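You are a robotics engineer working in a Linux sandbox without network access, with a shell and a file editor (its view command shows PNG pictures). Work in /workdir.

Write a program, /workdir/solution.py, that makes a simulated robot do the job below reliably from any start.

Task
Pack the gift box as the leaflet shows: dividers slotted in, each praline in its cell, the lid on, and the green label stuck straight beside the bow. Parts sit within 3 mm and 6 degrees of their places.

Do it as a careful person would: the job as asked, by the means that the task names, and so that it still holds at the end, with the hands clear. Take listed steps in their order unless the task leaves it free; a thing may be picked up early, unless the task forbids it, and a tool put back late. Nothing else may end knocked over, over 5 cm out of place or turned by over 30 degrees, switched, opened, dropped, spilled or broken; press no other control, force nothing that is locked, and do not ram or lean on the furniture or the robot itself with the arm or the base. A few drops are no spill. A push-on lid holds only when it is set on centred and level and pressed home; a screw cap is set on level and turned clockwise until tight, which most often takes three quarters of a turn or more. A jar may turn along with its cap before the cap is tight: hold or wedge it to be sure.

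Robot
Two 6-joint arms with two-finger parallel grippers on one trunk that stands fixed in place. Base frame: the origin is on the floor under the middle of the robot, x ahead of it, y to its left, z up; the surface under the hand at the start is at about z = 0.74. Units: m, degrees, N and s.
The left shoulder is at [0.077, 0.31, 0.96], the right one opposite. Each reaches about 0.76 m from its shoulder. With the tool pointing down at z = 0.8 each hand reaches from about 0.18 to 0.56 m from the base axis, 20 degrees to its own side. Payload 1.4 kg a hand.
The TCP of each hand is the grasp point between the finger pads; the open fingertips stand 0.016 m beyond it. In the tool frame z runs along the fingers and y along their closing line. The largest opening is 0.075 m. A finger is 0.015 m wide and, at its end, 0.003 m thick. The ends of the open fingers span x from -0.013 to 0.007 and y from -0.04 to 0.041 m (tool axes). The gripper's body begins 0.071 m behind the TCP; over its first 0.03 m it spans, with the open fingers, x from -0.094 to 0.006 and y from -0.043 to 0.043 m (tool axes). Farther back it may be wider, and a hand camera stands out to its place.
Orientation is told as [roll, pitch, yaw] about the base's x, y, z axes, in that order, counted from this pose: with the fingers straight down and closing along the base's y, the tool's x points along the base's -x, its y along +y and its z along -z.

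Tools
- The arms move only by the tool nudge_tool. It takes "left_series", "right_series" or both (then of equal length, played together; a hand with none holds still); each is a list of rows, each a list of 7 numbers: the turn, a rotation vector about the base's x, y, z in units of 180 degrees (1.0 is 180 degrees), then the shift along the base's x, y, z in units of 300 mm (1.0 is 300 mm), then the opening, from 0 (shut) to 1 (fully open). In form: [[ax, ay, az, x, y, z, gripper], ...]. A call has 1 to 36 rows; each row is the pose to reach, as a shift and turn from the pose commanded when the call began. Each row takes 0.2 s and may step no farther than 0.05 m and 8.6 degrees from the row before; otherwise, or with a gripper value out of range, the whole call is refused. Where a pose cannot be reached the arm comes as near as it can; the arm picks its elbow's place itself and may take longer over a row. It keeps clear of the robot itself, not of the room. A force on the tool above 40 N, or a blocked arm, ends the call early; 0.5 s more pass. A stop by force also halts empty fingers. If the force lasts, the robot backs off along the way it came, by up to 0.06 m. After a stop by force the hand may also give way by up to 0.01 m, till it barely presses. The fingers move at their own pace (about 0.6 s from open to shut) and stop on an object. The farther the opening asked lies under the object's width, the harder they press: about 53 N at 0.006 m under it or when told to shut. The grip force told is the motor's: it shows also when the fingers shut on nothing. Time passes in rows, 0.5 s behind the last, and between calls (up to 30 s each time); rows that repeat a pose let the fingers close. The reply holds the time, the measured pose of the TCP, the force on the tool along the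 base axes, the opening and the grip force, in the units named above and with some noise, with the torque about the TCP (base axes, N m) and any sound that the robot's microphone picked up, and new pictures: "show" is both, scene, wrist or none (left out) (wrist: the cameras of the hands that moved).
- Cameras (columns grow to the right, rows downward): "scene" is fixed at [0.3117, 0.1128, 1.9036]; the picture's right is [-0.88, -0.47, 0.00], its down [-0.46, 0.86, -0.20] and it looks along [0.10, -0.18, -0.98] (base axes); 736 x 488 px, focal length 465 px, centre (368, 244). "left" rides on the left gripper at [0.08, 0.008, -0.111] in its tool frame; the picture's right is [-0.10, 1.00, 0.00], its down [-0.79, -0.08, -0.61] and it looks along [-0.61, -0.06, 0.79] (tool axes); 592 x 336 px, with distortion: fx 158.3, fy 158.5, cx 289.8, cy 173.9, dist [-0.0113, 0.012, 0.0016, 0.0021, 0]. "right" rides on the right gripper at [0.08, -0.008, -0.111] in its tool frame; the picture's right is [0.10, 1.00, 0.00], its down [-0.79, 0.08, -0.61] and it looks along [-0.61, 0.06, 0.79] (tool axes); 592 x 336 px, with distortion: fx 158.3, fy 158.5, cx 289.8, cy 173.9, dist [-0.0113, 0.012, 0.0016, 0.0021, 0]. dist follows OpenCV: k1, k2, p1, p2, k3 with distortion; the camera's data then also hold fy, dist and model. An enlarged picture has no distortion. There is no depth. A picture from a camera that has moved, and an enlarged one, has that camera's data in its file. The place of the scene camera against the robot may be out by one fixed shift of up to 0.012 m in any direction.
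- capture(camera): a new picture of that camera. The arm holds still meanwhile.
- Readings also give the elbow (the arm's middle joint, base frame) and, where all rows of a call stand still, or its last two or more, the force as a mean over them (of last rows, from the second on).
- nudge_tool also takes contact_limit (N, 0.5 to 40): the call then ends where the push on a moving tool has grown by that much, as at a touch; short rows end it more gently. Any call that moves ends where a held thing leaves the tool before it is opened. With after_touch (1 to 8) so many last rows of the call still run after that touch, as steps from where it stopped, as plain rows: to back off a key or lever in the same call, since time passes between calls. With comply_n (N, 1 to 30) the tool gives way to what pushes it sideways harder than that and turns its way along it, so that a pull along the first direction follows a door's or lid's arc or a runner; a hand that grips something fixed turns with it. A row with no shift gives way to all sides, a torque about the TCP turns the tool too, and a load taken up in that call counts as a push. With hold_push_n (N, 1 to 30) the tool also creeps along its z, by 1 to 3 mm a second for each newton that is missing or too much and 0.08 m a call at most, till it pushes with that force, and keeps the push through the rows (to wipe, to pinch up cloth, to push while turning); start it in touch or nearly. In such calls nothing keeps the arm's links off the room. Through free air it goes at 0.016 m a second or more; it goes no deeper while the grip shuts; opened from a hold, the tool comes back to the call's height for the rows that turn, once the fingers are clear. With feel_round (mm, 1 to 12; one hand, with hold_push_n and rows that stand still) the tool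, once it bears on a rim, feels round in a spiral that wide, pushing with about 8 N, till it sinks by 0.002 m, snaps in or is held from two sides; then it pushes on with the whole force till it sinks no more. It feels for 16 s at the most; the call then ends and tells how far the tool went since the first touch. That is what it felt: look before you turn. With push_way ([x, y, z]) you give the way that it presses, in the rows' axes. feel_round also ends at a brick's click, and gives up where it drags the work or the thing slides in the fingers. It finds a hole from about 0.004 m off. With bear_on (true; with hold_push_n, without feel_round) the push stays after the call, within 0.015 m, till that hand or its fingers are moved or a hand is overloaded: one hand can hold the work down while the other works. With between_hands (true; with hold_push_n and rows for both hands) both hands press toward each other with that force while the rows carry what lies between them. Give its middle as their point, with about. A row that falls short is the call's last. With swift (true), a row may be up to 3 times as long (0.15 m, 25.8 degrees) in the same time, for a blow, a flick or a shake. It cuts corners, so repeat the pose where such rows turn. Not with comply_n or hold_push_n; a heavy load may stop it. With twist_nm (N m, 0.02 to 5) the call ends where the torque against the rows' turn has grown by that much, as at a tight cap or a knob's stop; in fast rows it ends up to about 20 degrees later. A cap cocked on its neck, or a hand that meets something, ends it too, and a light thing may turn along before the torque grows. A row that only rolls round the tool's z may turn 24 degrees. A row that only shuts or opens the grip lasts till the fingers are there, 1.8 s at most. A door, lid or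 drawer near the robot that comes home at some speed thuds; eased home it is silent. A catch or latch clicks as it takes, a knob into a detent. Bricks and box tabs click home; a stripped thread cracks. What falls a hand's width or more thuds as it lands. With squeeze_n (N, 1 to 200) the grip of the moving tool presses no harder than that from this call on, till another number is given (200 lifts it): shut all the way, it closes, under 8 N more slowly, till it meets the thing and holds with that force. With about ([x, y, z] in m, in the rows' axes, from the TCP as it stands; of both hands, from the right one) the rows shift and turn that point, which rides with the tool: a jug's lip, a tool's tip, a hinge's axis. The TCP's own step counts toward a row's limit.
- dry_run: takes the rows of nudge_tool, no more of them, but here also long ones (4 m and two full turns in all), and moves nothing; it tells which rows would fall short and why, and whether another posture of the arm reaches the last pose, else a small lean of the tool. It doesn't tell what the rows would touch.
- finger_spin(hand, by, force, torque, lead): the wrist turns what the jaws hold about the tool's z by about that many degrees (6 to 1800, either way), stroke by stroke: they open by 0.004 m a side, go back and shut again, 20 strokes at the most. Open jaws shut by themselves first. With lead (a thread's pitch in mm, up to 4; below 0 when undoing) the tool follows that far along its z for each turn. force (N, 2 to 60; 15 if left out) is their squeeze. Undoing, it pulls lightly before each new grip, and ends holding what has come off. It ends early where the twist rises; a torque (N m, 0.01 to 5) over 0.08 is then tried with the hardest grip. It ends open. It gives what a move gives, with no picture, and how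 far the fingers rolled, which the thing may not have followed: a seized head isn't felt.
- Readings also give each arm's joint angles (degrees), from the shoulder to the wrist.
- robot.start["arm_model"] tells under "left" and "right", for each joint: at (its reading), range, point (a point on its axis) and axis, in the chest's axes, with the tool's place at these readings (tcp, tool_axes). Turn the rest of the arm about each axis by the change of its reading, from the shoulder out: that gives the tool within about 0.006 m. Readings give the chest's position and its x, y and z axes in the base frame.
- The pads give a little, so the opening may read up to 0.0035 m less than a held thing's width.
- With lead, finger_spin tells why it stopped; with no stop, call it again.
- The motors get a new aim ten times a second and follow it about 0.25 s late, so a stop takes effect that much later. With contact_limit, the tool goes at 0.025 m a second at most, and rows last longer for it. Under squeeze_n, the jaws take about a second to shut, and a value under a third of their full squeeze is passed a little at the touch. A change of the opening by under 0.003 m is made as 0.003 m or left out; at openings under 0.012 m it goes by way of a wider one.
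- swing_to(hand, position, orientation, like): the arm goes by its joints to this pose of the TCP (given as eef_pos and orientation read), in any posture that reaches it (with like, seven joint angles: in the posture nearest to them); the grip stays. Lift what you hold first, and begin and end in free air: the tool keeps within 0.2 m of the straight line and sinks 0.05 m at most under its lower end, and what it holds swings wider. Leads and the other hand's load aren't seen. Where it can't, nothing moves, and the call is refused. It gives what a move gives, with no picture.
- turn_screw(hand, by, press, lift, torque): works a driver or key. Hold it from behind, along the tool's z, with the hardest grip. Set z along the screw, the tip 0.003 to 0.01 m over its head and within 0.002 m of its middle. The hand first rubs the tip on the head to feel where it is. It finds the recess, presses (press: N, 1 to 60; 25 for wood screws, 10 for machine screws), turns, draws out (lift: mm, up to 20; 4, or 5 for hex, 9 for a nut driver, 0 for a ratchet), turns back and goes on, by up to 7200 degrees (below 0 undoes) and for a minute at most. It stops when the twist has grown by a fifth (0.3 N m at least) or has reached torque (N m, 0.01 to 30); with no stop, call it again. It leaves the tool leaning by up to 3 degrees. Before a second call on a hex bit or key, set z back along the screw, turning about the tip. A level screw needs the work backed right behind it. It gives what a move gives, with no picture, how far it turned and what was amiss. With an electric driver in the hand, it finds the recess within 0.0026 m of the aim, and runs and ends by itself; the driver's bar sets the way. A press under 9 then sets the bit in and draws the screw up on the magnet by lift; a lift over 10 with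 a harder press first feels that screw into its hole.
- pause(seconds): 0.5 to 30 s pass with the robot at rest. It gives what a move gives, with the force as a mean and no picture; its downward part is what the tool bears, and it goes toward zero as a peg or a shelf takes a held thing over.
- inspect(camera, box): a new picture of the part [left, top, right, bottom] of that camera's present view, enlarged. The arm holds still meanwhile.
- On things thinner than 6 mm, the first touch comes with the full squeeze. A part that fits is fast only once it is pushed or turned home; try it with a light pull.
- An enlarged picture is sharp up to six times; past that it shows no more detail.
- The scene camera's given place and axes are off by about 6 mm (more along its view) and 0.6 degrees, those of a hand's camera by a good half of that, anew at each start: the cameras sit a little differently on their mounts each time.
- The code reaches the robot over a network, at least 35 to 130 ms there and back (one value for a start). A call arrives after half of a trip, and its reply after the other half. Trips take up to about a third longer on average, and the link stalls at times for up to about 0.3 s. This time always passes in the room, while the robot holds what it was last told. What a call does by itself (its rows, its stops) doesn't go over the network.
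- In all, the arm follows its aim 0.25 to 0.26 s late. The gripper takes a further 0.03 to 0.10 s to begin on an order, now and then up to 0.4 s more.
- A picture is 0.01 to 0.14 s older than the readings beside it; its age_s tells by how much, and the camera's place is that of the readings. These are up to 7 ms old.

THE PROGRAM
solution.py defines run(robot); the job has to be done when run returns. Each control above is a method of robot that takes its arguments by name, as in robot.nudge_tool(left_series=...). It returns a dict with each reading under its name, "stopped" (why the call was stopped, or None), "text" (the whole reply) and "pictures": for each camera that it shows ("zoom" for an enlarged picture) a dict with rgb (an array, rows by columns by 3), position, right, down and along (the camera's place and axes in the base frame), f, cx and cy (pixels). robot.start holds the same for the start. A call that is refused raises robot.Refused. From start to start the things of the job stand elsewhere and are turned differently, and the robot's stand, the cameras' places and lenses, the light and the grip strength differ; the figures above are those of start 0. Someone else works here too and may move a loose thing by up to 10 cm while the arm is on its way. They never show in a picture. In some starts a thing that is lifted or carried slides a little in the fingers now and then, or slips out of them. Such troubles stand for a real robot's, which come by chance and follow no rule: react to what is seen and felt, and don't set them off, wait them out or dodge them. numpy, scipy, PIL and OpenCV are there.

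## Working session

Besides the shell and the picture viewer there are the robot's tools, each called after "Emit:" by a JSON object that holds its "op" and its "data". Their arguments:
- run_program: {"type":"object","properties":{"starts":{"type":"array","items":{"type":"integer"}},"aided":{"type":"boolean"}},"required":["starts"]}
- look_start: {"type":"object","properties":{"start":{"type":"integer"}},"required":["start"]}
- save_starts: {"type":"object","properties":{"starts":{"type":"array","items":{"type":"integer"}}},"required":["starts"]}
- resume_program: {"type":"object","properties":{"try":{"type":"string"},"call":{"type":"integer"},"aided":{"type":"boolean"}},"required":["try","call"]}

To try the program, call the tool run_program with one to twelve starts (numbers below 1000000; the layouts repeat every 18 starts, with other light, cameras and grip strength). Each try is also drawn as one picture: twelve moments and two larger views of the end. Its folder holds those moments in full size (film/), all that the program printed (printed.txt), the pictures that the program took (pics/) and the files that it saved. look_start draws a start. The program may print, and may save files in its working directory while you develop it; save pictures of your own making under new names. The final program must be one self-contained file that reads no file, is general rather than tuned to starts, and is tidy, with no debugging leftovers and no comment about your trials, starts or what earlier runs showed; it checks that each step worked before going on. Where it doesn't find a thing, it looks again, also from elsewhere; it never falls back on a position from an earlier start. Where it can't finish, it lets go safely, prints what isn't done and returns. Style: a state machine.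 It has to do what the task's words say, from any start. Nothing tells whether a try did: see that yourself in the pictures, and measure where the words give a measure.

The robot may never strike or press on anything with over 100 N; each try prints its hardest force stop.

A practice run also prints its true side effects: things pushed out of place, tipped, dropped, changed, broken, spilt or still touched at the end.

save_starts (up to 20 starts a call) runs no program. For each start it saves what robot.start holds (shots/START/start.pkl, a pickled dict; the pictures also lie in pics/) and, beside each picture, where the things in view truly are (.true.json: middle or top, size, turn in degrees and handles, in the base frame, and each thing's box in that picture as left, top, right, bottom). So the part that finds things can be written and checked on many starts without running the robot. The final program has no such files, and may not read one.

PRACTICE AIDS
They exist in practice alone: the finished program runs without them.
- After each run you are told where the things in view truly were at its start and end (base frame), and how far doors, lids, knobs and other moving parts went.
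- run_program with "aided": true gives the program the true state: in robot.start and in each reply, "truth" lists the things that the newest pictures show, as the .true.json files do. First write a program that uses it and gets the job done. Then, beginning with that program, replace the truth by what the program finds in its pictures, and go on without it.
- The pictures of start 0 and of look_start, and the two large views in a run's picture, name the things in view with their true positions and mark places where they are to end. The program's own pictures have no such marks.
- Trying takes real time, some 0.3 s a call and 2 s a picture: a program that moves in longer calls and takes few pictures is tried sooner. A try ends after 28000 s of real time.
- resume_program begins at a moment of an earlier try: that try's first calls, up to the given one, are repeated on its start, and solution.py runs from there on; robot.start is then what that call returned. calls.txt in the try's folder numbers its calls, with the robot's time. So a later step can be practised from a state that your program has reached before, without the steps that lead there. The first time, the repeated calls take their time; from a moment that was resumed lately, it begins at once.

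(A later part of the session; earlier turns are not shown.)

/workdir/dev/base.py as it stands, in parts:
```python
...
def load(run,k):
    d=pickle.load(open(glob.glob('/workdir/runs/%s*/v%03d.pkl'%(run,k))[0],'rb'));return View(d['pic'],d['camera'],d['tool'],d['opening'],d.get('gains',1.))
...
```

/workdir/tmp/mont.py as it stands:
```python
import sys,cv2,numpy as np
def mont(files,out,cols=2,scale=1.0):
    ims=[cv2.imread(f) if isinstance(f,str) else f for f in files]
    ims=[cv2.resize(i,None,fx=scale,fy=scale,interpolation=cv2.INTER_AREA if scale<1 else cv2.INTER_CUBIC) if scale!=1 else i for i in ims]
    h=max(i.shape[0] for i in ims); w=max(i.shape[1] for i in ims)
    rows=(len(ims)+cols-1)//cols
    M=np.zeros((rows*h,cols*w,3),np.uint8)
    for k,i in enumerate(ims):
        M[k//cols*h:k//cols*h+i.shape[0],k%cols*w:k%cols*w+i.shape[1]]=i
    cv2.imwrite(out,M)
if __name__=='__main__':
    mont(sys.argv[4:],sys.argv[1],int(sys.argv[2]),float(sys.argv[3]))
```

```bash
cd /workdir; sed -n 1,290p src/h_job.py
```

```text
# ---------------------------------------------------------------------------- the job

WORK_POSE = (0.355, -0.16, 150)
STAGE = (0.31, 0.03)
PLATE_OPENING, PRALINE_OPENING, CELL_OPENING = 0.02, 0.044, 0.028
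DIVIDER_GRIP, CELL_GRIP, PRALINE_SQUEEZE = 0.0085, 0.012, 3
LABEL_OPENING, DAB_OPENING, LABEL_SLOPE = 0.03, 0.022, 25
ATTEMPTS = 6


def pinch(arm, thickness, what, force=200):
    width = arm.close(force)
    LOG("pinch", width)  #DEV
    if not 0.8 * thickness - 0.001 < width < 1.2 * thickness + 0.0015:
        raise Setback("the fingers missed the " + what)


class Packer(Workplace):
    """The states of the job. Each does one step, checks it and returns the next state."""

    def __init__(self, robot):
        super().__init__(robot)
        self.box_set, self.rack_pulled, self.placed = False, None, None

    def start(self):
        for arm in (self.left, self.right):
            arm.swing(resting_pose(arm))
        self.parked = {"left", "right"}
        return self.choose

    def choose(self):
        """Goes on with the first thing that is not done."""
        for undone, state in ((not self.right.calibrated, self.calibrate_right),
                              (not self.box_set, self.set_box if LID in self.known else self.survey_near),
                              (not self.left.calibrated, self.calibrate_left),
                              (len(self.slotted) < len(DIVIDERS), self.show_divider if self.load else self.take_divider),
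                              (LABEL not in self.known, self.survey_far),
                              (self.placed, self.check_praline),
                              (len(self.packed) < len(CELLS), self.carry_praline if self.load else self.take_praline)):
            if undone:
                return state
        return None

    def recover(self):
        """Lifts the hands off the work after a setback. A hand keeps what it still holds."""
        for arm in (self.right, self.left):
            if arm.name not in self.parked:
                if not (self.load and self.load.arm is arm and arm.opening > 0.0005):
                    self.load = None if self.load and self.load.arm is arm else self.load
                    arm.open_to(arm.opening + 0.006)
                arm.line(raised(arm.pose, np.clip(0.83 - arm.pose[2, 3], 0.005, 0.05)), step=0.006, free=False)
        return self.choose

    # ------------------------------------------------------------------------ getting ready

    def calibrate_right(self):
        self.calibrate(self.right)
        return self.choose

    def calibrate_left(self):
        self.calibrate(self.left)
        return self.choose

    def survey_near(self):
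        self.find(RACK)
        for point in ((0.3, -0.03), (0.46, 0.0)):
            self.note_pralines(self.overview(self.right, point))
        self.find(LID)
        return self.choose

    def survey_far(self):
        self.find(LABEL)
        for point in ((0.52, 0.26), (0.36, 0.32), (0.36, 0.08), (0.5, 0.08)):
            self.note_pralines(self.overview(self.left, point))
        LOG([(p.kind.name[0], V(p.pose)[:2]) for p in self.loose])  #DEV
        return self.choose

    def set_box(self):
        """Carries the empty box by a wall to a free place that suits both arms."""
        arm, box, solids = self.right, self.known[BOX], self.solids(BOX)
        x, y, yaw = WORK_POSE
        places = [(norm([dx / 0.04, dy / 0.05, turn / 20]) ** 2, pose((x + dx, y + dy, TABLE), UP * (yaw + turn)))
                  for dx, dy, turn in product(np.arange(-0.015, 0.05, 0.015), np.arange(-0.06, 0.1, 0.015), range(-10, 31, 10))]
        place = cheapest(places, lambda frame: 3 * crowding(clearance(frame, footprint(BOX), solids[1:]), 0.05),
                         "find room for the box")
        grips = [(tilt / 60, shift(y=side * (BOX_WIDTH - WALL) / 2) @ plate_grip(along, BOX_HEIGHT - 0.012, tilt, turn), place @ rot_z(flip))
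                 for side, along, tilt, turn, flip in product((-1, 1), (-PITCH / 2, PITCH / 2), range(0, 41, 10), (0, 180), (0, 180))]
        grip, goal = cheapest(grips, lambda grip, goal: sum(self.cost(arm, frame @ grip, PLATE_OPENING, solids)
                                                            for frame in (box, goal)), "take the box")
        self.approach(arm, BOX, grip, PLATE_OPENING)
        pinch(arm, WALL, "box")
        self.load = Load(arm, BOX, inv(grip))
        self.travel(arm, raised(goal @ grip, 0.012), 0.79)
        self.known[BOX] = self.load.pose
        self.measure(arm, BOX)
        arm.line(goal @ inv(self.known[BOX]) @ arm.pose, step=0.004, free=False)
        self.let_go(arm, PLATE_OPENING)
        self.known[BOX] = place
        if self.measure(arm, BOX) > 0.02:
            raise Setback("the box is not at its working place")
        self.box_set = True
        return self.choose

    # ------------------------------------------------------------------------ dividers

    def divider_grip(self, divider, rack):
        """The best way to move a divider: (cost, (grip, its place in the box's frame))."""
        arm, solids = self.right, self.solids(divider)
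        spots = (-PITCH / 2, PITCH / 2) if divider is LONG_DIVIDER else (-0.016, -0.012, 0.012, 0.016)
        grips = [(tilt, plate_grip(along, DIVIDER_GRIP, tilt, turn))
                 for along, tilt, turn in product(spots, range(-10, 36, 5), (0, 180))]
        options = [(abs(tilt) / 40 + arm.model.strain(rack @ divider.slot @ grip), grip, divider.place @ rot_z(flip))
                   for tilt, grip in grips for flip in (0, 180)]
        return best_of(options, lambda grip, place: self.cost(arm, self.known[BOX] @ place @ grip, 0.008, solids, 0.005))

    def take_divider(self):
        """Draws the next divider out of the rack; a rack that was pulled near is first pushed back with it."""
        arm = self.right
        divider = DIVIDERS[len(self.slotted)]
        back = inv(self.rack_pulled) if self.rack_pulled is not None and divider is not LONG_DIVIDER else np.eye(4)
        cost, way = self.divider_grip(divider, self.known[RACK] @ back)
        LOG("divider", round(cost, 2))  #DEV
        if cost > 2:
            return self.pull_rack
        grip, place = way
        self.approach(arm, RACK, divider.slot @ grip, PLATE_OPENING)
        pinch(arm, DIVIDER_THICKNESS, "divider")
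        if back[:3, 3].any():
            self.slide_rack(back)
            self.rack_pulled = None
        self.load = Load(arm, divider, inv(grip), place)
        arm.line(raised(arm.pose, 0.012), step=0.003, free=False)
        return self.show_divider

    def slide_rack(self, move):
        rack = self.known[RACK]
        self.known[RACK] = level(rack) @ move @ inv(level(rack)) @ rack
        self.right.line(self.known[RACK] @ inv(rack) @ self.right.pose, step=0.005, free=False)

    def pull_rack(self):
        """Pulls the rack by a short divider, just far enough to bring the next divider within reach."""
        arm, rack, solids = self.right, level(self.known[RACK]), self.solids(RACK)[1:]
        wanted, *others = DIVIDERS[len(self.slotted):]
        ways = [(other, *self.divider_grip(other, rack)) for other in others]
        grip = cheapest([(cost + 30 * abs(other.slot[1, 3]), other.slot @ way[0]) for other, cost, way in ways if way],
                        lambda _: 0, "reach the rack")
        moves = [(np.hypot(x, y) / 0.04, shift(x, y)) for x, y in product(np.arange(-0.12, 0, 0.015), np.arange(-0.06, 0.07, 0.02))]
        move = cheapest(moves, lambda move: self.divider_grip(wanted, rack @ move)[0] + arm.model.strain(rack @ move @ grip)
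                        + crowding(clearance(rack @ move, footprint(RACK), solids), 0.02), "bring the rack within reach")
        LOG("pull", V(move))  #DEV
        self.approach(arm, RACK, grip, PLATE_OPENING)
        pinch(arm, DIVIDER_THICKNESS, "divider")
        self.slide_rack(move)
        self.rack_pulled = move if self.rack_pulled is None else self.rack_pulled @ move
        self.let_go(arm, PLATE_OPENING)
        self.measure(arm, RACK)
        return self.choose

    def show_divider(self):
        """The left camera measures from the side how the divider sits in the right hand."""
        arm, eye, load, divider = self.right, self.left, self.load, self.load.thing
        point = self.known[BOX][:3, 3] + UP * 0.11
        sideways = [(0, load.tool(pose(point, UP * (eye.model.azimuth(point) + turn)))) for turn in (-90, 90)]
        self.travel(arm, cheapest(sideways, arm.model.strain, "show a divider"))
        self.travel(eye, eye.facing(point, 64) @ shift(0.035, 0, -0.15), alone=False)
        view = eye.look(apply(load.pose, cuboid(*divider.size)), 0.02)
        plate = track(view, divider.edges, load.pose, (0.01, 0.006, 0.01, 1, 10, 2), (40, 24, 12, 6, 3, 2))
        fingers = track(view, pinching_edges, at(load.tool(plate.pose)[:3, 3], arm.pose),
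                        (0.008, 0.0003, 0.008, 0.2, 1, 0.2), (20, 12, 6, 3, 2))
        grip = inv(plate.pose) @ fingers.pose
        LOG("shown %.2f %.2f" % (plate.share, fingers.share), V(grip @ load.held), V(inv(arm.pose) @ fingers.pose))  #DEV
        if min(plate.share, fingers.share) < 0.5:
            raise Setback("the divider is not seen clearly in the fingers")
        load.held = inv(at(grip[:3, 3] * (1, 0, 1), rot_y(rotation_vector(grip @ load.held)[1]) @ inv(load.held)))
        return self.insert_divider

    def insert_divider(self):
        """Dips one end under the rim, feels the wall with it and sways the divider down into its guides."""
        arm, load, divider = self.right, self.load, self.load.thing
        way = np.sign(apply(inv(load.held), arm.mount[:3, 3])[0])
        # The long divider's guides have no funnels, so its ends find them one after the other.
        slant, dip, sway, rounds = (14, 5, 3.5, np.eye(2)) if divider is LONG_DIVIDER else (6.5, 3, 2, np.ones((1, 2)))

        def tool(push, depths, sways=(0, 0)):
            """Millimetres: the push along the divider, the depths of its ends under the rim, and their sways."""
            corner = shift(way * (divider.length / 2 + push / 1e3), sways[0] / 1e3, BOX_HEIGHT - FLOOR - depths[0] / 1e3)
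            turn = way * np.degrees([0, depths[0] - depths[1], sways[0] - sways[1]]) / 1e3 / divider.length
            return load.tool(self.known[BOX] @ load.goal @ corner @ pose(turn=turn) @ shift(-way * divider.length / 2))
        self.hover(arm, BOX, lambda: tool(-3, (-12, -12 - slant)))
        arm.settle(tool(-3, (-5, -5 - slant)), 0.0008)
        depths = np.array([6.0, 4.0])
        arm.line(tool(-3, (dip, dip - slant)), tool(2, (dip, dip - slant)), tool(2, depths), step=0.002, free=False)
        arm.settle(tool(0.5, depths), 0.001, tries=3)
        for ends in rounds:
            arm.line(*[tool(0.5, depths + ends * 1.8 * k, ends * sway * side)
                       for k, side in enumerate((-1, 1, -1, 1, -1, 0.5, 0), 1)], step=0.0008, free=False)
            depths = depths + ends * 12.6
        for depth, allowed in ((22, 0.008), (30, 0.004)):
            arm.line(tool(0, (depth, depth)), step=0.003, free=False)
            height = (inv(self.known[BOX] @ load.goal) @ load.pose)[2, 3]
            LOG("height", V(inv(self.known[BOX] @ load.goal) @ load.pose), arm.readings["right_ft_force"])  #DEV
            if height > allowed:
                raise Setback("a divider stands %.0f mm high" % (height * 1e3))
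        self.let_go(arm, 0.008)
        self.slotted.append(divider)
        return self.choose

    # ------------------------------------------------------------------------ pralines

    def open_cells(self):
        """The empty cells of the row that is being filled."""
        row = CELLS[:len(KINDS)] if len(self.packed) < len(KINDS) else CELLS[len(KINDS):]
        return {cell.kind: cell for cell in row if cell not in self.packed}

    def fetch_grip(self, arm, praline):
        """The best grip to bring a loose praline near: (cost, (grip, no place in the box))."""
        solids, kind, frame = self.solids(praline), praline.kind, praline.pose
        radial = arm.model.azimuth(frame[:3, 3]) - yaw_of(frame)
        directions = np.arange(90, 450, kind.flats) if kind.flats else radial + np.arange(-90, 91, 15)
        grips = [(abs(tilt - 15) / 40 + abs(wrap(direction - radial)) / 150 + abs(roll) / 10,
                  praline_grip(direction, tilt, roll, 0.007, PRALINE_OPENING))
                 for direction, tilt, roll in product(directions, range(0, 66, 5), (0,))]
        return best_of([(cost + arm.model.strain(frame @ grip), grip, None) for cost, grip in grips],
                       lambda grip, _: crowding(clearance(frame @ grip, hand_spheres(PRALINE_OPENING), solids), 0.007))

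    def packing_grip(self, arm, praline):
        """The best grip to put a praline into its cell: (cost, (grip, its place in the box's frame))."""
        solids, kind, box = self.solids(praline), praline.kind, self.known[BOX]
        cell, options = self.open_cells()[kind], []
        for direction, tilt in product((-90, 90), (10, 15, 20, 25)):
            grip = praline_grip(direction, tilt, 0, CELL_GRIP, kind.width)
            placing = abs(tilt - 15) / 20 + arm.model.strain(box @ cell.pose @ grip)
            options += [(placing + arm.model.strain(praline.pose @ rot_z(turn) @ grip), rot_z(turn) @ grip, cell.pose @ rot_z(-turn))
                        for turn in np.arange(0, 360 * np.isfinite(placing), kind.period or 15)]
        return best_of([(cost + abs(wrap(heading(-(praline.pose @ grip)[:3, 0]) - arm.model.azimuth(praline.pose[:3, 3]))) / 150, grip, place)
                        for cost, grip, place in options],
                       lambda grip, _: crowding(clearance(praline.pose @ grip, hand_spheres(PRALINE_OPENING), solids), 0.007))

    def take_praline(self):
        """Takes a staged praline for its cell, or else the handiest one that the row needs."""
        needed = [praline for praline in self.loose if praline.kind in self.open_cells()]
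        if not needed:
            del self.known[LABEL]
            raise Setback("a praline is not to be seen")
        options = [(norm(praline.pose[:2, 3] - arm.model.shoulder[:2]) / 0.1, arm, praline, self.fetch_grip)
                   for praline in needed for arm in (self.left, self.right)]
        options += [(-9, self.right, praline, self.packing_grip) for praline in needed if praline.staged]
        arm, praline, plan = cheapest(options, lambda arm, praline, plan: plan(arm, praline)[0], "reach a praline")
        arm.grip, moved = PRALINE_OPENING / FULL_OPENING, np.inf
        for _ in range(6):
            cost, way = plan(arm, praline)
            if not way:
                raise Setback("there is no grip on the %s praline" % praline.kind.name)
            target = praline.pose @ way[0]
            distance, angle = gap(arm.pose, raised(target, 0.03))
            if moved < 0.012 and distance < 0.015 and angle < 20:
                break
            self.travel(arm, raised(target, 0.03), 0.79)
            moved = self.measure_praline(arm, praline)
        else:
            raise Setback("the %s praline keeps moving" % praline.kind.name)
        LOG("take", arm.name, plan.__name__, "%.2f" % cost, V(way[0]))  #DEV
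        arm.line(raised(target, 0.02), raised(target, 0.001), step=0.008)
        arm.settle(target, 0.001, 0.0015, 3)
        pinch(arm, praline.kind.width, "praline", PRALINE_SQUEEZE)
        self.loose.remove(praline)
        self.load = Load(arm, praline, inv(arm.pose) @ praline.pose, way[1])
        return self.carry_praline

    def carry_praline(self):
        return self.stage_praline if self.load.goal is None else self.place_praline

    def stage_praline(self):
        """Sets the praline down on a free spot, turned so that the right hand can pack it."""
        load, solids = self.load, self.solids()
        arm, praline = load.arm, load.thing

        def cost(frame):
            total = self.cost(arm, load.tool(frame), PRALINE_OPENING, solids)
            return total if np.isinf(total) else total + self.packing_grip(self.right, Praline(praline.kind, frame))[0]
        radial = yaw_of(load.pose) - heading(-arm.pose[:3, 0])
        points = np.array([(x, y, TABLE) for x, y in product(np.arange(0.25, 0.5, 0.03), np.arange(-0.06, 0.16, 0.03))])
        rooms = np.min([solid.distance(points) for solid in solids[1:]], axis=0) - Praline.size[0] / 2
        frame = cheapest([(norm(point[:2] - STAGE) / 0.1 + crowding(room, 0.045) + abs(turn) / 100,
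                           pose(point, UP * (arm.model.azimuth(point) + radial + turn)))
                          for point, room in zip(points, rooms) for turn in range(-90, 91, 15 if praline.kind.flats else 30)],
                         cost, "set a praline down")
        LOG("stage", V(frame))  #DEV
```

```bash
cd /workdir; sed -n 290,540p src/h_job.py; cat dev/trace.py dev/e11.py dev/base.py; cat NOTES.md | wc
```

```text
        LOG("stage", V(frame))  #DEV
        self.travel(arm, load.tool(raised(frame, 0.012)), 0.79)
        arm.line(load.tool(raised(frame, 0.002)), step=0.004, free=False)
        praline.pose, praline.staged = at((*load.pose[:2, 3], TABLE), level(load.pose)), True
        self.loose.append(praline)
        self.let_go(arm, PRALINE_OPENING, 0.03)
        return self.choose

    def place_praline(self):
        """Looks at the box and at the praline in the fingers, and sets the praline into its cell."""
        load, arm, kind = self.load, self.right, self.load.thing.kind
        self.hover(arm, BOX, lambda: load.tool(raised(self.known[BOX] @ load.goal, BOX_HEIGHT + 0.004)))
        frame = load.pose @ inv(load.goal) @ self.open_cells()[kind].pose
        fit = kind.fit(arm.look(apply(frame, cuboid(*Praline.size)), 0.02), frame,
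                       (0.001, 0.004, 0.0007, 3, 0.3, 3 if kind.flats else 0.1), on_gold=True)
        LOG("in hand %.2f" % fit.share, V(inv(frame) @ fit.pose))  #DEV
        if fit.share > 0.3:
            load.held = inv(arm.pose) @ at(fit.pose[:3, 3], load.pose)
        target = load.tool(raised(self.known[BOX] @ load.goal, 0.0035))
        arm.line(raised(target, 0.02), raised(target, 0.001), step=0.005)
        arm.settle(target, 0.0006, 0.0015)
        LOG("release", V(inv(self.known[BOX] @ load.goal) @ load.pose))  #DEV
        # A wider opening would wedge the fingers in the cell.
        self.placed = self.open_cells()[kind]
        self.let_go(arm, CELL_OPENING)
        return self.choose

    def check_praline(self):
        """Looks down into the cell."""
        arm, cell = self.right, self.placed
        box = self.known[BOX]
        above = [(0, box @ cell.pose @ rot_z(turn) @ shift(0.035, 0, 0.075) @ FINGERS_DOWN) for turn in (-90, 90)]
        self.travel(arm, cheapest(above, arm.model.strain, "look into a cell"))
        view = arm.look(apply(box, BOX.corners))
        self.measure(arm, BOX, view)
        frame = self.known[BOX] @ cell.pose
        fit = cell.kind.fit(view, frame, (0.004, 0.004, 0.0003, 0.3, 0.3, 8 if cell.kind.flats else 0.1), on_gold=True)
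        LOG("check", cell.kind.name, "%.2f" % fit.share, V(inv(frame) @ fit.pose))  #DEV
        self.packed.append(cell)
        self.placed = None
        return self.choose

    # ------------------------------------------------------------------------ lid

    def take_lid(self):
        """Takes the lid by the ends of its bow, in a way that also suits the box."""
        arm, lid, solids = self.right, self.find(LID), self.solids(LID)
        grips = [(tilt / 40, praline_grip(direction, tilt, 0, LID_HEIGHT + 0.002, FULL_OPENING), rot_z(flip) @ LID_SEAT)
                 for direction, tilt, flip in product((-90, 90), range(9, 56, 3), (0, 180))]
        grip, seat = cheapest(grips, lambda grip, seat: self.cost(arm, lid @ grip, FULL_OPENING, solids)
                              + arm.model.strain(self.known[BOX] @ seat @ grip), "take the lid")
        LOG("lid grip", V(grip))  #DEV
        self.approach(arm, LID, grip, FULL_OPENING)
        pinch(arm, BOW, "bow", 25)
        self.load = Load(arm, LID, inv(arm.pose) @ self.known[LID], seat)
        arm.line(raised(arm.pose, 0.02), step=0.004, free=False)
        return self.set_lid

    def set_lid(self):
        """Hooks a far corner of the lid over the box, draws the box into line with it and lowers the rest."""
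        arm, load = self.right, self.load
        ways = -np.sign(apply(inv(load.held), arm.mount[:3, 3])[1]) * np.ones(2)
        corner = np.r_[ways * (np.array(LID.size[:2]) / 2 - LID_WALL), 0]

        def tool(draw, depth, rises=(0, 0)):
            """Millimetres: how far the corner is drawn in and lies under the rim, and the other corners over it."""
            place = np.r_[ways * (np.array(BOX.size[:2]) / 2 - draw / 1e3), BOX_HEIGHT - LID_SEAT[2, 3] - depth / 1e3]
            slopes = np.degrees(np.array(rises) / 2e3 / corner[:2])
            return load.tool(self.known[BOX] @ load.goal @ pose(place, (-slopes[1], slopes[0], 0)) @ pose(-corner))
        self.hover(arm, BOX, lambda: tool(-5, -70, (12, 12)))
        fit = track(arm.look(apply(load.pose, LID.corners), 0.015), lid_edges, load.pose, (0.002, 0.006, 0.006, 6, 1, 1))
        LOG("lid in hand %.2f" % fit.share, V(inv(load.pose) @ fit.pose))  #DEV
        if fit.share < LID.share:
            raise Setback("the lid is not seen clearly in the fingers")
        load.held = inv(arm.pose) @ fit.pose
        arm.line(tool(-5, -6, (12, 12)), step=0.01)
        arm.settle(tool(-5, -4, (12, 12)), 0.001, tries=3)
        arm.line(tool(-5, 8, (12, 12)), tool(2, 8, (12, 12)), step=0.002, free=False)
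        arm.line(tool(3, 7, (0, 12)), tool(4, 6), step=0.001, free=False)
        arm.line(tool(3.5, 13), tool(3.5, 21), step=0.002, free=False)
        seated = load.pose
        height = (inv(self.known[BOX] @ load.goal) @ seated)[2, 3]
        LOG("lid rel", V(inv(self.known[BOX] @ load.goal) @ seated), arm.readings["right_ft_force"])  #DEV
        if height > 0.0035:
            raise Setback("the lid stands %.0f mm high" % (height * 1e3))
        arm.line(load.tool(seated), free=False)
        self.known[LID], self.known[PACKAGE] = seated, seated @ inv(load.goal)
        self.let_go(arm, FULL_OPENING, 0.06)
        return self.check_lid

    def check_lid(self):
        """The ribbon must lie where a lid that is right down on the box has it."""
        view = self.right.look(apply(self.known[PACKAGE], PACKAGE.corners))
        self.measure(self.right, PACKAGE, view)
        seat = self.known[PACKAGE] @ LID_SEAT
        fit = track(view, ribbon_edges, seat, (0.003, 0.002, 0.004, 2, 0.5, 0.5))
        LOG("ribbon %.2f" % fit.share, V(inv(seat) @ fit.pose))  #DEV
        if fit.share < 0.4 or gap(seat, fit.pose)[0] > 0.004:
            self.known[BOX] = self.known.pop(PACKAGE)
            raise Setback("the lid does not sit right")
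        del self.known[BOX], self.known[LID]
        return self.choose

    # ------------------------------------------------------------------------ label

    def take_label(self):
        """Pinches the end that sticks out of the dispenser and peels the label off upward."""
        arm = self.left
        self.travel(arm, self.viewpoint(arm, self.find(LABEL)[:3, 3], 0.07, 20))
        self.measure(arm, LABEL)
        label = self.known[LABEL] = level(self.known[LABEL])
        grip = cheapest([(abs(pitch - 12) / 20, label_grip(pitch)) for pitch in range(8, 29, 4)],
                        lambda grip: arm.model.strain(label @ grip) + arm.model.strain(label @ grip @ shift(z=-0.035)),
                        "reach the label")
        arm.grip = LABEL_OPENING / FULL_OPENING
        self.travel(arm, label @ grip @ shift(z=-0.035), 0.84)
        fit = track(arm.look(apply(label, LABEL.corners), 0.025), label_edges, label, [0.004] * 3 + [0.7] * 3, (20, 10, 4, 2))
        LOG("label %.2f" % fit.share, V(inv(label) @ fit.pose), V(grip))  #DEV
        if fit.share < 0.3:
            raise Setback("the label is not where it was")
        target = at(fit.pose[:3, 3], label) @ grip
        arm.line(target, step=0.005)
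        arm.settle(target, 0.001, 0.001, 4)
        arm.close()
        self.load = Load(arm, LABEL, inv(label_grip(0)))
        arm.line(raised(arm.pose, 0.03), raised(arm.pose, 0.05), step=0.003, free=False)
        return self.aim_label

    def label_tool(self, height, back=0.0):
        """The left tool with the label sloping down to its far edge, which is this high over its place."""
        far = self.known[PACKAGE] @ self.label_place @ LABEL_FRONT
        return self.load.tool(far @ shift(-back, 0, height) @ rot_y(LABEL_SLOPE) @ inv(LABEL_FRONT))

    def watch_label(self):
        point = apply(self.known[PACKAGE] @ self.label_place, (0.015, 0, 0))
        self.travel(self.right, self.viewpoint(self.right, point, 0.1, 15, 10), 0.87, alone=False)

    def measure_package(self):
        """Measures the closed box, and by the ribbon how the lid lies within its play. Returns the picture."""
        view = self.right.look(apply(self.known[PACKAGE], PACKAGE.corners))
        self.measure(self.right, PACKAGE, view)
        fit = track(view, ribbon_edges, self.known[PACKAGE] @ LID_SEAT, (0.001, 0.0007, 0.0002, 0.1, 0.1, 0.1), (6, 3, 2))
        LOG("ribbon %.2f" % fit.share, V(inv(self.known[PACKAGE] @ LID_SEAT) @ fit.pose))  #DEV
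        if fit.share < 0.4:
            raise Setback("the lid does not sit right")
        self.known[PACKAGE] = fit.pose @ inv(LID_SEAT)
        return view

    def aim_label(self):
        """Steered by the right camera, brings the label's far edge just above its place."""
        arm, eye, load = self.left, self.right, self.load

        def strain(place):
            self.label_place = place
            return arm.model.strain(self.label_tool(0))
        self.label_place = cheapest([(0, rot_z(flip) @ LABEL_PLACE) for flip in (0, 180)], strain, "bring the label to the lid")
        self.travel(arm, self.label_tool(0.03), 0.84)
        self.watch_label()
        for height in (0.01, 0.003, 0.003, 0.003, 0.003, 0.003):
            self.measure_package()
            fit = track(eye.look(apply(load.pose, LABEL.corners), 0.02), label_edges, load.pose,
                        [0.01] * 3 + [3] * 3, (60, 30, 12, 6, 3, 2))
            LOG("label in hand %.2f" % fit.share, V(inv(load.pose) @ fit.pose))  #DEV
            if fit.share < LABEL.share:
                raise Setback("the label is not seen clearly in the fingers")
            load.held = inv(arm.pose) @ fit.pose
            off = inv(self.known[PACKAGE] @ self.label_place @ LABEL_FRONT) @ load.pose @ LABEL_FRONT
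            LOG("off", V(off))  #DEV
            if norm(off[:2, 3]) < 0.0012 and off[2, 3] < 0.005:
                return self.lay_label
            arm.settle(self.label_tool(height), 0.0005, 0.001)
        raise Setback("the label does not come over its place")

    def lay_label(self):
        """Lowers the label step by step. Its far edge slides ahead as it bends, and is steered onto its place."""
        arm, eye, load = self.left, self.right, self.load
        for height, back in ((-0.002, 0.001), (-0.005, 0.0012), (-0.007, 0.0008), *[(-0.007, 0)] * 4):
            arm.settle(self.label_tool(height, back), 0.0004, 0.001)
            view = self.measure_package()
            far = self.known[PACKAGE] @ self.label_place @ LABEL_FRONT
            fit = track(view, label_front_edges, far @ rot_y(12), (0.003, 0.003, 0.0002, 0.5, 10, 2), (12, 6, 3, 2))
            off, supposed = (inv(far) @ fit.pose)[:2, 3], (inv(far) @ load.pose @ LABEL_FRONT)[:2, 3]
            LOG("far edge %.2f" % fit.share, V(inv(far) @ fit.pose), supposed * 1e3)  #DEV
            if fit.share < 0.5:
                raise Setback("the label's edge is not seen clearly")
            if height <= -0.007 and norm(off) < 0.0007:
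                break
            load.held = inv(arm.pose) @ far @ shift(*(off - supposed)) @ inv(far) @ load.pose
        down, *away = [self.label_tool(*way) for way in ((-0.014, 0.0015), (-0.011, 0.0015), (-0.011, 0.028), (0.02, 0.07))]
        # The label's glue holds on to the lower finger, so the other hand keeps the label down.
        self.dab(0.023)
        LABELLOOK(self)  #DEV
        arm.line(down, step=0.002, free=False)
        arm.grip, self.load = 0.012 / FULL_OPENING, None
        arm.line(*away[:2], step=0.002, free=False)
        arm.line(away[2], step=0.008)
        return self.press_label

    def dab(self, *spots):
        """Presses the right fingertips on the label at these places along it, and stays on the last one."""
        arm, place = self.right, self.known[PACKAGE] @ self.label_place
        grip = cheapest([(0, plate_grip(0, 0, 25, turn)) for turn in (0, 180)],
                        lambda grip: arm.model.strain(place @ grip), "press the label") @ shift(-0.006, 0, -0.001)
        arm.grip = DAB_OPENING / FULL_OPENING
        for spot in spots:
            tool = place @ shift(spot) @ grip
            arm.line(raised(arm.pose, 0.008), raised(tool, 0.006), step=0.008)
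            arm.settle(raised(tool, 0.004), 0.001, 0.002, 2)
            arm.line(raised(tool, -0.006), step=0.003, free=False)
            LOG("dab", V(inv(place) @ arm.pose @ inv(grip)), arm.readings["right_ft_force"])  #DEV

    def press_label(self):
        self.dab(0.008, -0.008, -0.023)
        self.let_go(self.right, FULL_OPENING)
        self.park(self.left)
        return self.check_label

    def check_label(self):
        self.watch_label()
        view = self.measure_package()
        place = self.known[PACKAGE] @ self.label_place
        fit = track(view, label_edges, place, (0.005, 0.005, 0.002, 0.5, 0.5, 5), (30, 12, 6, 3, 2))
        LOG("final %.2f" % fit.share, V(inv(place) @ fit.pose))  #DEV
        LABELEND(self)  #DEV
        return None


def run(robot):
    robot = WATCH(robot)  #DEV
    job = Packer(robot)
    state, setbacks = job.start, 0
    job, state = RESUME(robot, job, state)  #DEV
    while state:
        CHECKPOINT(robot, job, state)  #DEV
        try:
            state = state()
        except (Setback, robot.Refused) as trouble:
            LOG("SETBACK", trouble)  #DEV
            setbacks += 1
            state = job.recover if setbacks < ATTEMPTS else None


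# ---- dev only
import pickle, time, os, io
np.set_printoptions(precision=2, suppress=True, linewidth=200)
VIEWS = []; COUNT = [0]; DEV = {}
def NOTE_VIEW(view, picture, gains):
    view.index = DEV['robot'].calls
    pickle.dump(dict(pic={k: v for k, v in picture.items()}, camera=view.camera, tool=view.tool, opening=view.opening, gains=gains), open('v%03d.pkl' % view.index, 'wb'))
def TRACE(view, points, found, misses, seen):
    im = view.rgb[:, :, ::-1].clip(0,255).astype(np.uint8).copy()
    for q, m in zip(found, misses): im[int(round(q[1])), int(round(q[0]))] = (0, 255, 0) if abs(m) < .9 else (255, 0, 255)
    COUNT[0] += 1; cv2.imwrite('t%03d_%03d.jpg' % (view.index, COUNT[0]), im, [1, 93])
def V(T): return np.round(as_vector(T) * ([1e3] * 3 + [1] * 3), 1).tolist()
def LOG(*a):
    with open('log.txt', 'a') as f: print('[%d]' % DEV['robot'].calls, *a, file=f)
class WATCH:
    def __init__(self, robot): self.inner, self.calls, self.start, self.Refused = robot, 0, robot.start, robot.Refused; DEV['robot'] = self
    def __getattr__(self, name):
        def call(**k):
            self.calls += 1; r = getattr(self.inner, name)(**k)
            if r.get('stopped'): LOG('STOPPED', r['stopped'])
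            if r.get('truth'): DEV['truth'] = r['truth']; pickle.dump(r['truth'], open('truth%03d.pkl' % self.calls, 'wb'))
            for line in r['text'].splitlines():
                if not line.startswith(('time_s', 'left_', 'right_', 'chest', 'left joints allow', 'right joints allow', 'taken')) and name != 'inspect': LOG('TEXT', line[:200])
            return r
        return call
def FIXED():
    d = {k: v for k, v in globals().items() if isinstance(v, (Shape, Divider))}
    d.update({'K%d' % i: v for i, v in enumerate(KINDS)}); d.update({'C%d' % i: v for i, v in enumerate(CELLS)}); d.update({'S%d' % i: v for i, v in enumerate(SHORT_DIVIDERS)})
    d.update({k: v for k, v in globals().items() if isinstance(v, type) and v.__module__ == Shape.__module__}); d['robot'] = DEV['robot']
    return d
def CHECKPOINT(robot, job, state):
    ids = {id(v): k for k, v in FIXED().items()}
    class P(pickle.Pickler):
        def persistent_id(self, o): return ids.get(id(o))
    LOG('STATE', state.__name__, job.left.readings.get('time_s'), round(time.time() - DEV.setdefault('t0', time.time())))
    with open('ck%03d.pkl' % robot.calls, 'wb') as f: P(f, 2).dump((job, state.__name__, robot.calls))
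def RESUME(robot, job, state):
    if not os.path.exists('/workdir/dev/resume.txt') or robot.start.get('time_s') == 0: return job, state
    fixed = FIXED()
    class U(pickle.Unpickler):
        def persistent_load(self, k): return fixed[k]
    path, *name = open('/workdir/dev/resume.txt').read().split()
    old, was, robot.calls = U(open(path, 'rb')).load()
    old.left.readings.update({k: v for k, v in robot.start.items() if k.startswith(('left_', 'right_', 'time'))})
    for k, v in job.__dict__.items(): old.__dict__.setdefault(k, v)
    return old, getattr(old, name[0] if name else was)
def SHOT(arm, points, border=.01): return arm.look(points, border)
def SCENE(job, P, size):
    r = DEV['robot']
    if 'scene' not in DEV: DEV['scene'] = View(r.capture(camera='scene')['pictures']['scene'])
    v = DEV['scene']; u = v.project(P); w = max(30, .65 * size * v.focal / norm(P - v.camera[:3, 3])); u = np.clip(u, [w, w * .663], v.size - [w, w * .663])
    p = r.inspect(camera='scene', box=[int(x) for x in (u[0] - w, u[1] - w * .663, u[0] + w, u[1] + w * .663)])['pictures']['zoom']
    cv2.imwrite('s%03d.png' % r.calls, p['rgb'][:, :, ::-1])
def LABELLOOK(self):
    LOG('left', V(self.left.pose), self.left.readings['left_ft_force'], self.left.opening)
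    P = apply(self.known[PACKAGE], LABEL_PLACE[:3, 3])
    self.right.look(P + cuboid(.07, .07, .02), .01)
    SCENE(self, P, .11)
Packer.choose = lambda self: self.take_label if PACKAGE in self.known else self.take_lid
ATTEMPTS = 1
def LABELEND(self):
    LABELLOOK(self)
    arm = self.right; P = apply(self.known[PACKAGE], (.04, 0, .033))
    for turn in (100, -100):
        self.travel(arm, arm.facing(P, -5, turn) @ shift(0, 0, -.05))
        r = DEV['robot'].capture(camera='right')
        LOG([x for x in r.get('truth', []) if any(w in x['name'] for w in ('lid', 'label', 'box'))])
# loads the src modules into the caller's namespace: exec(open('/workdir/dev/base.py').read())
import glob,pickle,json,sys,time
for _f in sorted(glob.glob('/workdir/src/*.py')): exec(compile(open(_f).read(),_f,'exec'))
np.set_printoptions(precision=2,suppress=True,linewidth=200)
LAST={}
def TRACE(view,points,found,misses,seen): LAST.update(view=view,points=points,found=found,misses=misses,seen=seen)
def drawn(k=1,box=None):
    im=cv2.resize(LAST['view'].rgb[:,:,::-1].clip(0,255).astype(np.uint8),None,fx=k,fy=k,interpolation=cv2.INTER_CUBIC)
    for q,m in zip(LAST['found'],LAST['misses']): cv2.circle(im,tuple(int(round(c)) for c in (q+.5)*k-.5),1 if k>1 else 0,(0,255,0) if abs(m)<.9 else (255,0,255),-1)
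    return im if box is None else im[box[1]*k:box[3]*k,box[0]*k:box[2]*k]
def read_pose(rd,h):
    r,p,y=rd[h+'_orientation']; return at(rd[h+'_eef_pos'],rot_z(y)@rot_y(p)@rot_x(r)@FINGERS_DOWN)
def sheet(ims,cols,name='/workdir/tmp/a.png'):
    h=max(i.shape[0] for i in ims);w=max(i.shape[1] for i in ims);rows=(len(ims)+cols-1)//cols;S=np.zeros((rows*h,cols*w,3),np.uint8)
    for k,i in enumerate(ims):
        if i.ndim==2: i=np.repeat((i*255).clip(0,255)[...,None],3,2)
        S[k//cols*h:k//cols*h+i.shape[0],k%cols*w:k%cols*w+i.shape[1]]=i
    cv2.imwrite(name,S)
def NOTE_VIEW(v,p,g): pass
def LOG(*a): pass
def V(T): return np.round(as_vector(T)*([1e3]*3+[1]*3),1).tolist()
def load(run,k):
    d=pickle.load(open(glob.glob('/workdir/runs/%s*/v%03d.pkl'%(run,k))[0],'rb'));return View(d['pic'],d['camera'],d['tool'],d['opening'],d.get('gains',1.))
def ck(run,n):
    class R: calls=0
    fixed={k:v for k,v in globals().items() if isinstance(v,(Shape,Divider)) or isinstance(v,type)}
    fixed.update({'K%d'%i:v for i,v in enumerate(KINDS)});fixed.update({'C%d'%i:v for i,v in enumerate(CELLS)});fixed.update({'S%d'%i:v for i,v in enumerate(SHORT_DIVIDERS)});fixed['robot']=R()
    class U(pickle.Unpickler):
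        def persistent_load(self,k): return fixed[k]
    return U(open(glob.glob('/workdir/runs/%s*/ck%03d.pkl'%(run,n))[0],'rb')).load()[0]
def img(v,k=1,gain=1): return cv2.resize((v.rgb[:,:,::-1]*gain).clip(0,255).astype(np.uint8),None,fx=k,fy=k,interpolation=cv2.INTER_CUBIC)
def wire(im,v,T,size,col=(255,255,0),k=1):
    c=cuboid(*size);p=((v.project(apply(T,c))+.5)*k-.5)*16
    for i in range(8):
        for b in (1,2,4):
            if not i&b: cv2.line(im,tuple(int(x) for x in p[i]),tuple(int(x) for x in p[i|b]),col,1,cv2.LINE_AA,4)
    return im
     44    1135    7282
```

```bash
cd /workdir; python3 - <<'E'
import pickle,glob
for f in sorted(glob.glob('runs/028_start8/truth*.pkl')):
    t=pickle.load(open(f,'rb'))
    for x in t:
        if x['name']=='praline box': print(f[-7:-4],x['centre'],x['yaw'],end=' | ')
E
grep -n "" runs/028_start8/calls.txt | sed -n '135,166p' | cut -c1-200; tail -1 runs/028_start8/log.txt; cat runs/028_start8/printed.txt | head
```

```text
060 [0.357, -0.161, 0.756] -29.0 | 061 [0.357, -0.161, 0.756] -29.0 | 062 [0.357, -0.161, 0.756] -29.0 | 063 [0.357, -0.161, 0.756] -29.0 | 064 [0.357, -0.161, 0.756] -29.0 | 065 [0.357, -0.161, 0.756] -29.0 | 066 [0.357, -0.161, 0.756] -29.0 | 067 [0.357, -0.161, 0.756] -29.0 | 068 [0.357, -0.161, 0.756] -29.0 | 069 [0.357, -0.161, 0.756] -29.0 | 070 [0.357, -0.161, 0.756] -29.0 | 071 [0.357, -0.161, 0.756] -29.0 | 072 [0.357, -0.161, 0.756] -29.0 | 073 [0.357, -0.161, 0.756] -29.0 | 074 [0.357, -0.161, 0.756] -29.0 | 075 [0.357, -0.161, 0.756] -29.0 | 076 [0.353, -0.162, 0.756] -29.0 | 077 [0.352, -0.161, 0.756] -29.0 | 078 [0.353, -0.161, 0.756] -29.0 | 079 [0.353, -0.161, 0.756] -29.0 | 080 [0.353, -0.161, 0.756] -29.0 | 081 [0.353, -0.161, 0.756] -29.0 | 082 [0.353, -0.161, 0.756] -29.0 | 083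 [0.353, -0.161, 0.756] -29.0 | 084 [0.353, -0.161, 0.756] -29.0 | 085 [0.353, -0.161, 0.756] -29.0 | 086 [0.353, -0.161, 0.756] -29.0 | 087 [0.353, -0.161, 0.756] -29.0 | 088 [0.353, -0.161, 0.756] -29.0 | 089 [0.353, -0.161, 0.756] -29.0 | 090 [0.353, -0.161, 0.756] -29.0 | 091 [0.353, -0.161, 0.756] -29.0 | 092 [0.353, -0.161, 0.756] -29.0 | 093 [0.353, -0.161, 0.756] -29.0 | 094 [0.353, -0.161, 0.756] -29.0 | 095 [0.353, -0.161, 0.756] -29.0 | 096 [0.353, -0.161, 0.756] -29.0 | 097 [0.353, -0.161, 0.756] -29.0 | 098 [0.353, -0.161, 0.756] -29.0 | 099 [0.353, -0.161, 0.756] -29.0 | 100 [0.353, -0.161, 0.756] -29.0 | 101 [0.353, -0.161, 0.756] -29.0 | 102 [0.353, -0.161, 0.756] -29.0 | 103 [0.353, -0.161, 0.756] -29.0 | 104 [0.353, -0.161, 0.756] -29.0 | 105 [0.353, -0.161, 0.756] -29.0 | 106 [0.353, -0.161, 0.756] -29.0 | 107 [0.353, -0.161, 0.756] -29.0 | 108 [0.353, -0.161, 0.756] -29.0 | 109 [0.353, -0.161, 0.756] -29.0 | 110 [0.353, -0.161, 0.756] -29.0 | 111 [0.353, -0.161, 0.756] -29.0 | 112 [0.353, -0.161, 0.756] -29.0 | 113 [0.353, -0.161, 0.756] -29.0 | 114 [0.353, -0.161, 0.756] -29.0 | 115 [0.353, -0.161, 0.756] -29.0 | 116 [0.353, -0.161, 0.756] -29.0 | 117 [0.353, -0.161, 0.756] -29.0 | 118 [0.353, -0.161, 0.756] -29.0 | 119 [0.353, -0.161, 0.756] -29.0 | 120 [0.353, -0.161, 0.756] -29.0 | 121 [0.353, -0.161, 0.756] -29.0 | 122 [0.353, -0.161, 0.756] -29.0 | 123 [0.353, -0.161, 0.756] -29.0 | 124 [0.353, -0.161, 0.756] -29.0 | 125 [0.353, -0.161, 0.756] -29.0 | 126 [0.353, -0.161, 0.756] -29.0 | 127 [0.353, -0.161, 0.756] -29.0 | 128 [0.353, -0.161, 0.756] -29.0 | 129 [0.353, -0.161, 0.756] -29.0 | 130 [0.353, -0.161, 0.756] -29.0 | 131 [0.353, -0.161, 0.756] -29.0 | 132 [0.353, -0.161, 0.756] -29.0 | 133 [0.353, -0.161, 0.756] -29.0 | 134 [0.353, -0.161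, 0.756] -29.0 | 135 [0.353, -0.161, 0.756] -29.0 | 136 [0.353, -0.161, 0.756] -29.0 | 137 [0.353, -0.161, 0.756] -29.0 | 138 [0.353, -0.161, 0.756] -29.0 | 139 [0.353, -0.161, 0.756] -29.0 | 140 [0.353, -0.161, 0.756] -29.0 | 141 [0.353, -0.161, 0.756] -29.0 | 142 [0.353, -0.16, 0.756] -29.0 | 143 [0.353, -0.16, 0.756] -29.0 | 144 [0.353, -0.16, 0.756] -29.0 | 145 [0.353, -0.16, 0.756] -29.0 | 146 [0.353, -0.16, 0.756] -29.0 | 147 [0.353, -0.16, 0.756] -29.0 | 148 [0.353, -0.16, 0.756] -29.0 | 149 [0.353, -0.16, 0.756] -29.0 | 150 [0.353, -0.16, 0.756] -29.0 | 151 [0.353, -0.16, 0.756] -29.0 | 152 [0.353, -0.16, 0.756] -29.0 | 153 [0.353, -0.159, 0.756] -29.0 | 154 [0.338, -0.149, 0.756] -29.0 | 155 [0.338, -0.149, 0.756] -29.0 | 156 [0.338, -0.149, 0.756] -29.0 | 157 [0.338, -0.149, 0.756] -29.0 | 158 [0.338, -0.149, 0.756] -29.0 | 159 [0.338, -0.149, 0.756] -29.0 | 160 [0.338, -0.149, 0.756] -29.0 | 161 [0.338, -0.149, 0.756] -29.0 | 162 [0.338, -0.149, 0.756] -29.0 | 163 [0.338, -0.149, 0.756] -29.0 | 164 [0.338, -0.149, 0.756] -29.0 | 165 [0.338, -0.149, 0.756] -29.0 | 135:135 316.7 s inspect
136:136 320.8 s nudge_tool
137:137 322.1 s nudge_tool
138:138 324.1 s nudge_tool
139:139 324.2 s inspect
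140:140 324.3 s capture
141:141 324.4 s inspect
142:142 326.7 s nudge_tool
143:143 331.3 s nudge_tool
144:144 333.9 s nudge_tool
145:145 335.8 s nudge_tool
146:146 337.2 s nudge_tool
147:147 339.2 s nudge_tool
148:148 341.4 s nudge_tool
149:149 342.8 s nudge_tool
150:150 344.7 s nudge_tool
151:151 346.7 s nudge_tool
152:152 348.3 s nudge_tool
153:153 350.3 s nudge_tool
154:154 351.9 s nudge_tool
155:155 354.2 s nudge_tool
156:156 358.7 s nudge_tool
157:157 361.1 s nudge_tool
158:158 361.1 s inspect
159:159 363.3 s inspect
160:160 363.4 s inspect
161:161 368.5 s nudge_tool
162:162 368.5 s capture
163:163 376.5 s nudge_tool
164:164 378.3 s nudge_tool
165:165 378.3 s capture
[165] [{'name': 'praline box', 'centre': [0.338, -0.149, 0.756], 'size': [0.239, 0.082, 0.03], 'yaw': -29.0, 'tilt': 0, 'foot_top_z': [0.74, 0.771]}, {'name': 'clear gift lid', 'centre': [0.338, -0.148, 0.774], 'size': [0.245, 0.089, 0.033], 'yaw': -29.0, 'tilt': 0, 'foot_top_z': [0.757, 0.791]}, {'name': 'green label', 'centre': [0.273, -0.11, 0.773], 'size': [0.05, 0.06, 0.0], 'yaw': 151.0, 'tilt': 0, 'foot_top_z': [0.772, 0.773]}]
```

```bash
cd /workdir; python3 tmp/mont.py tmp/a.png 2 1 runs/028_start8/s141.png runs/028_start8/s160.png runs/028_start8/t158_036.jpg runs/028_start8/t158_037.jpg
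```

```text
(no output)
```

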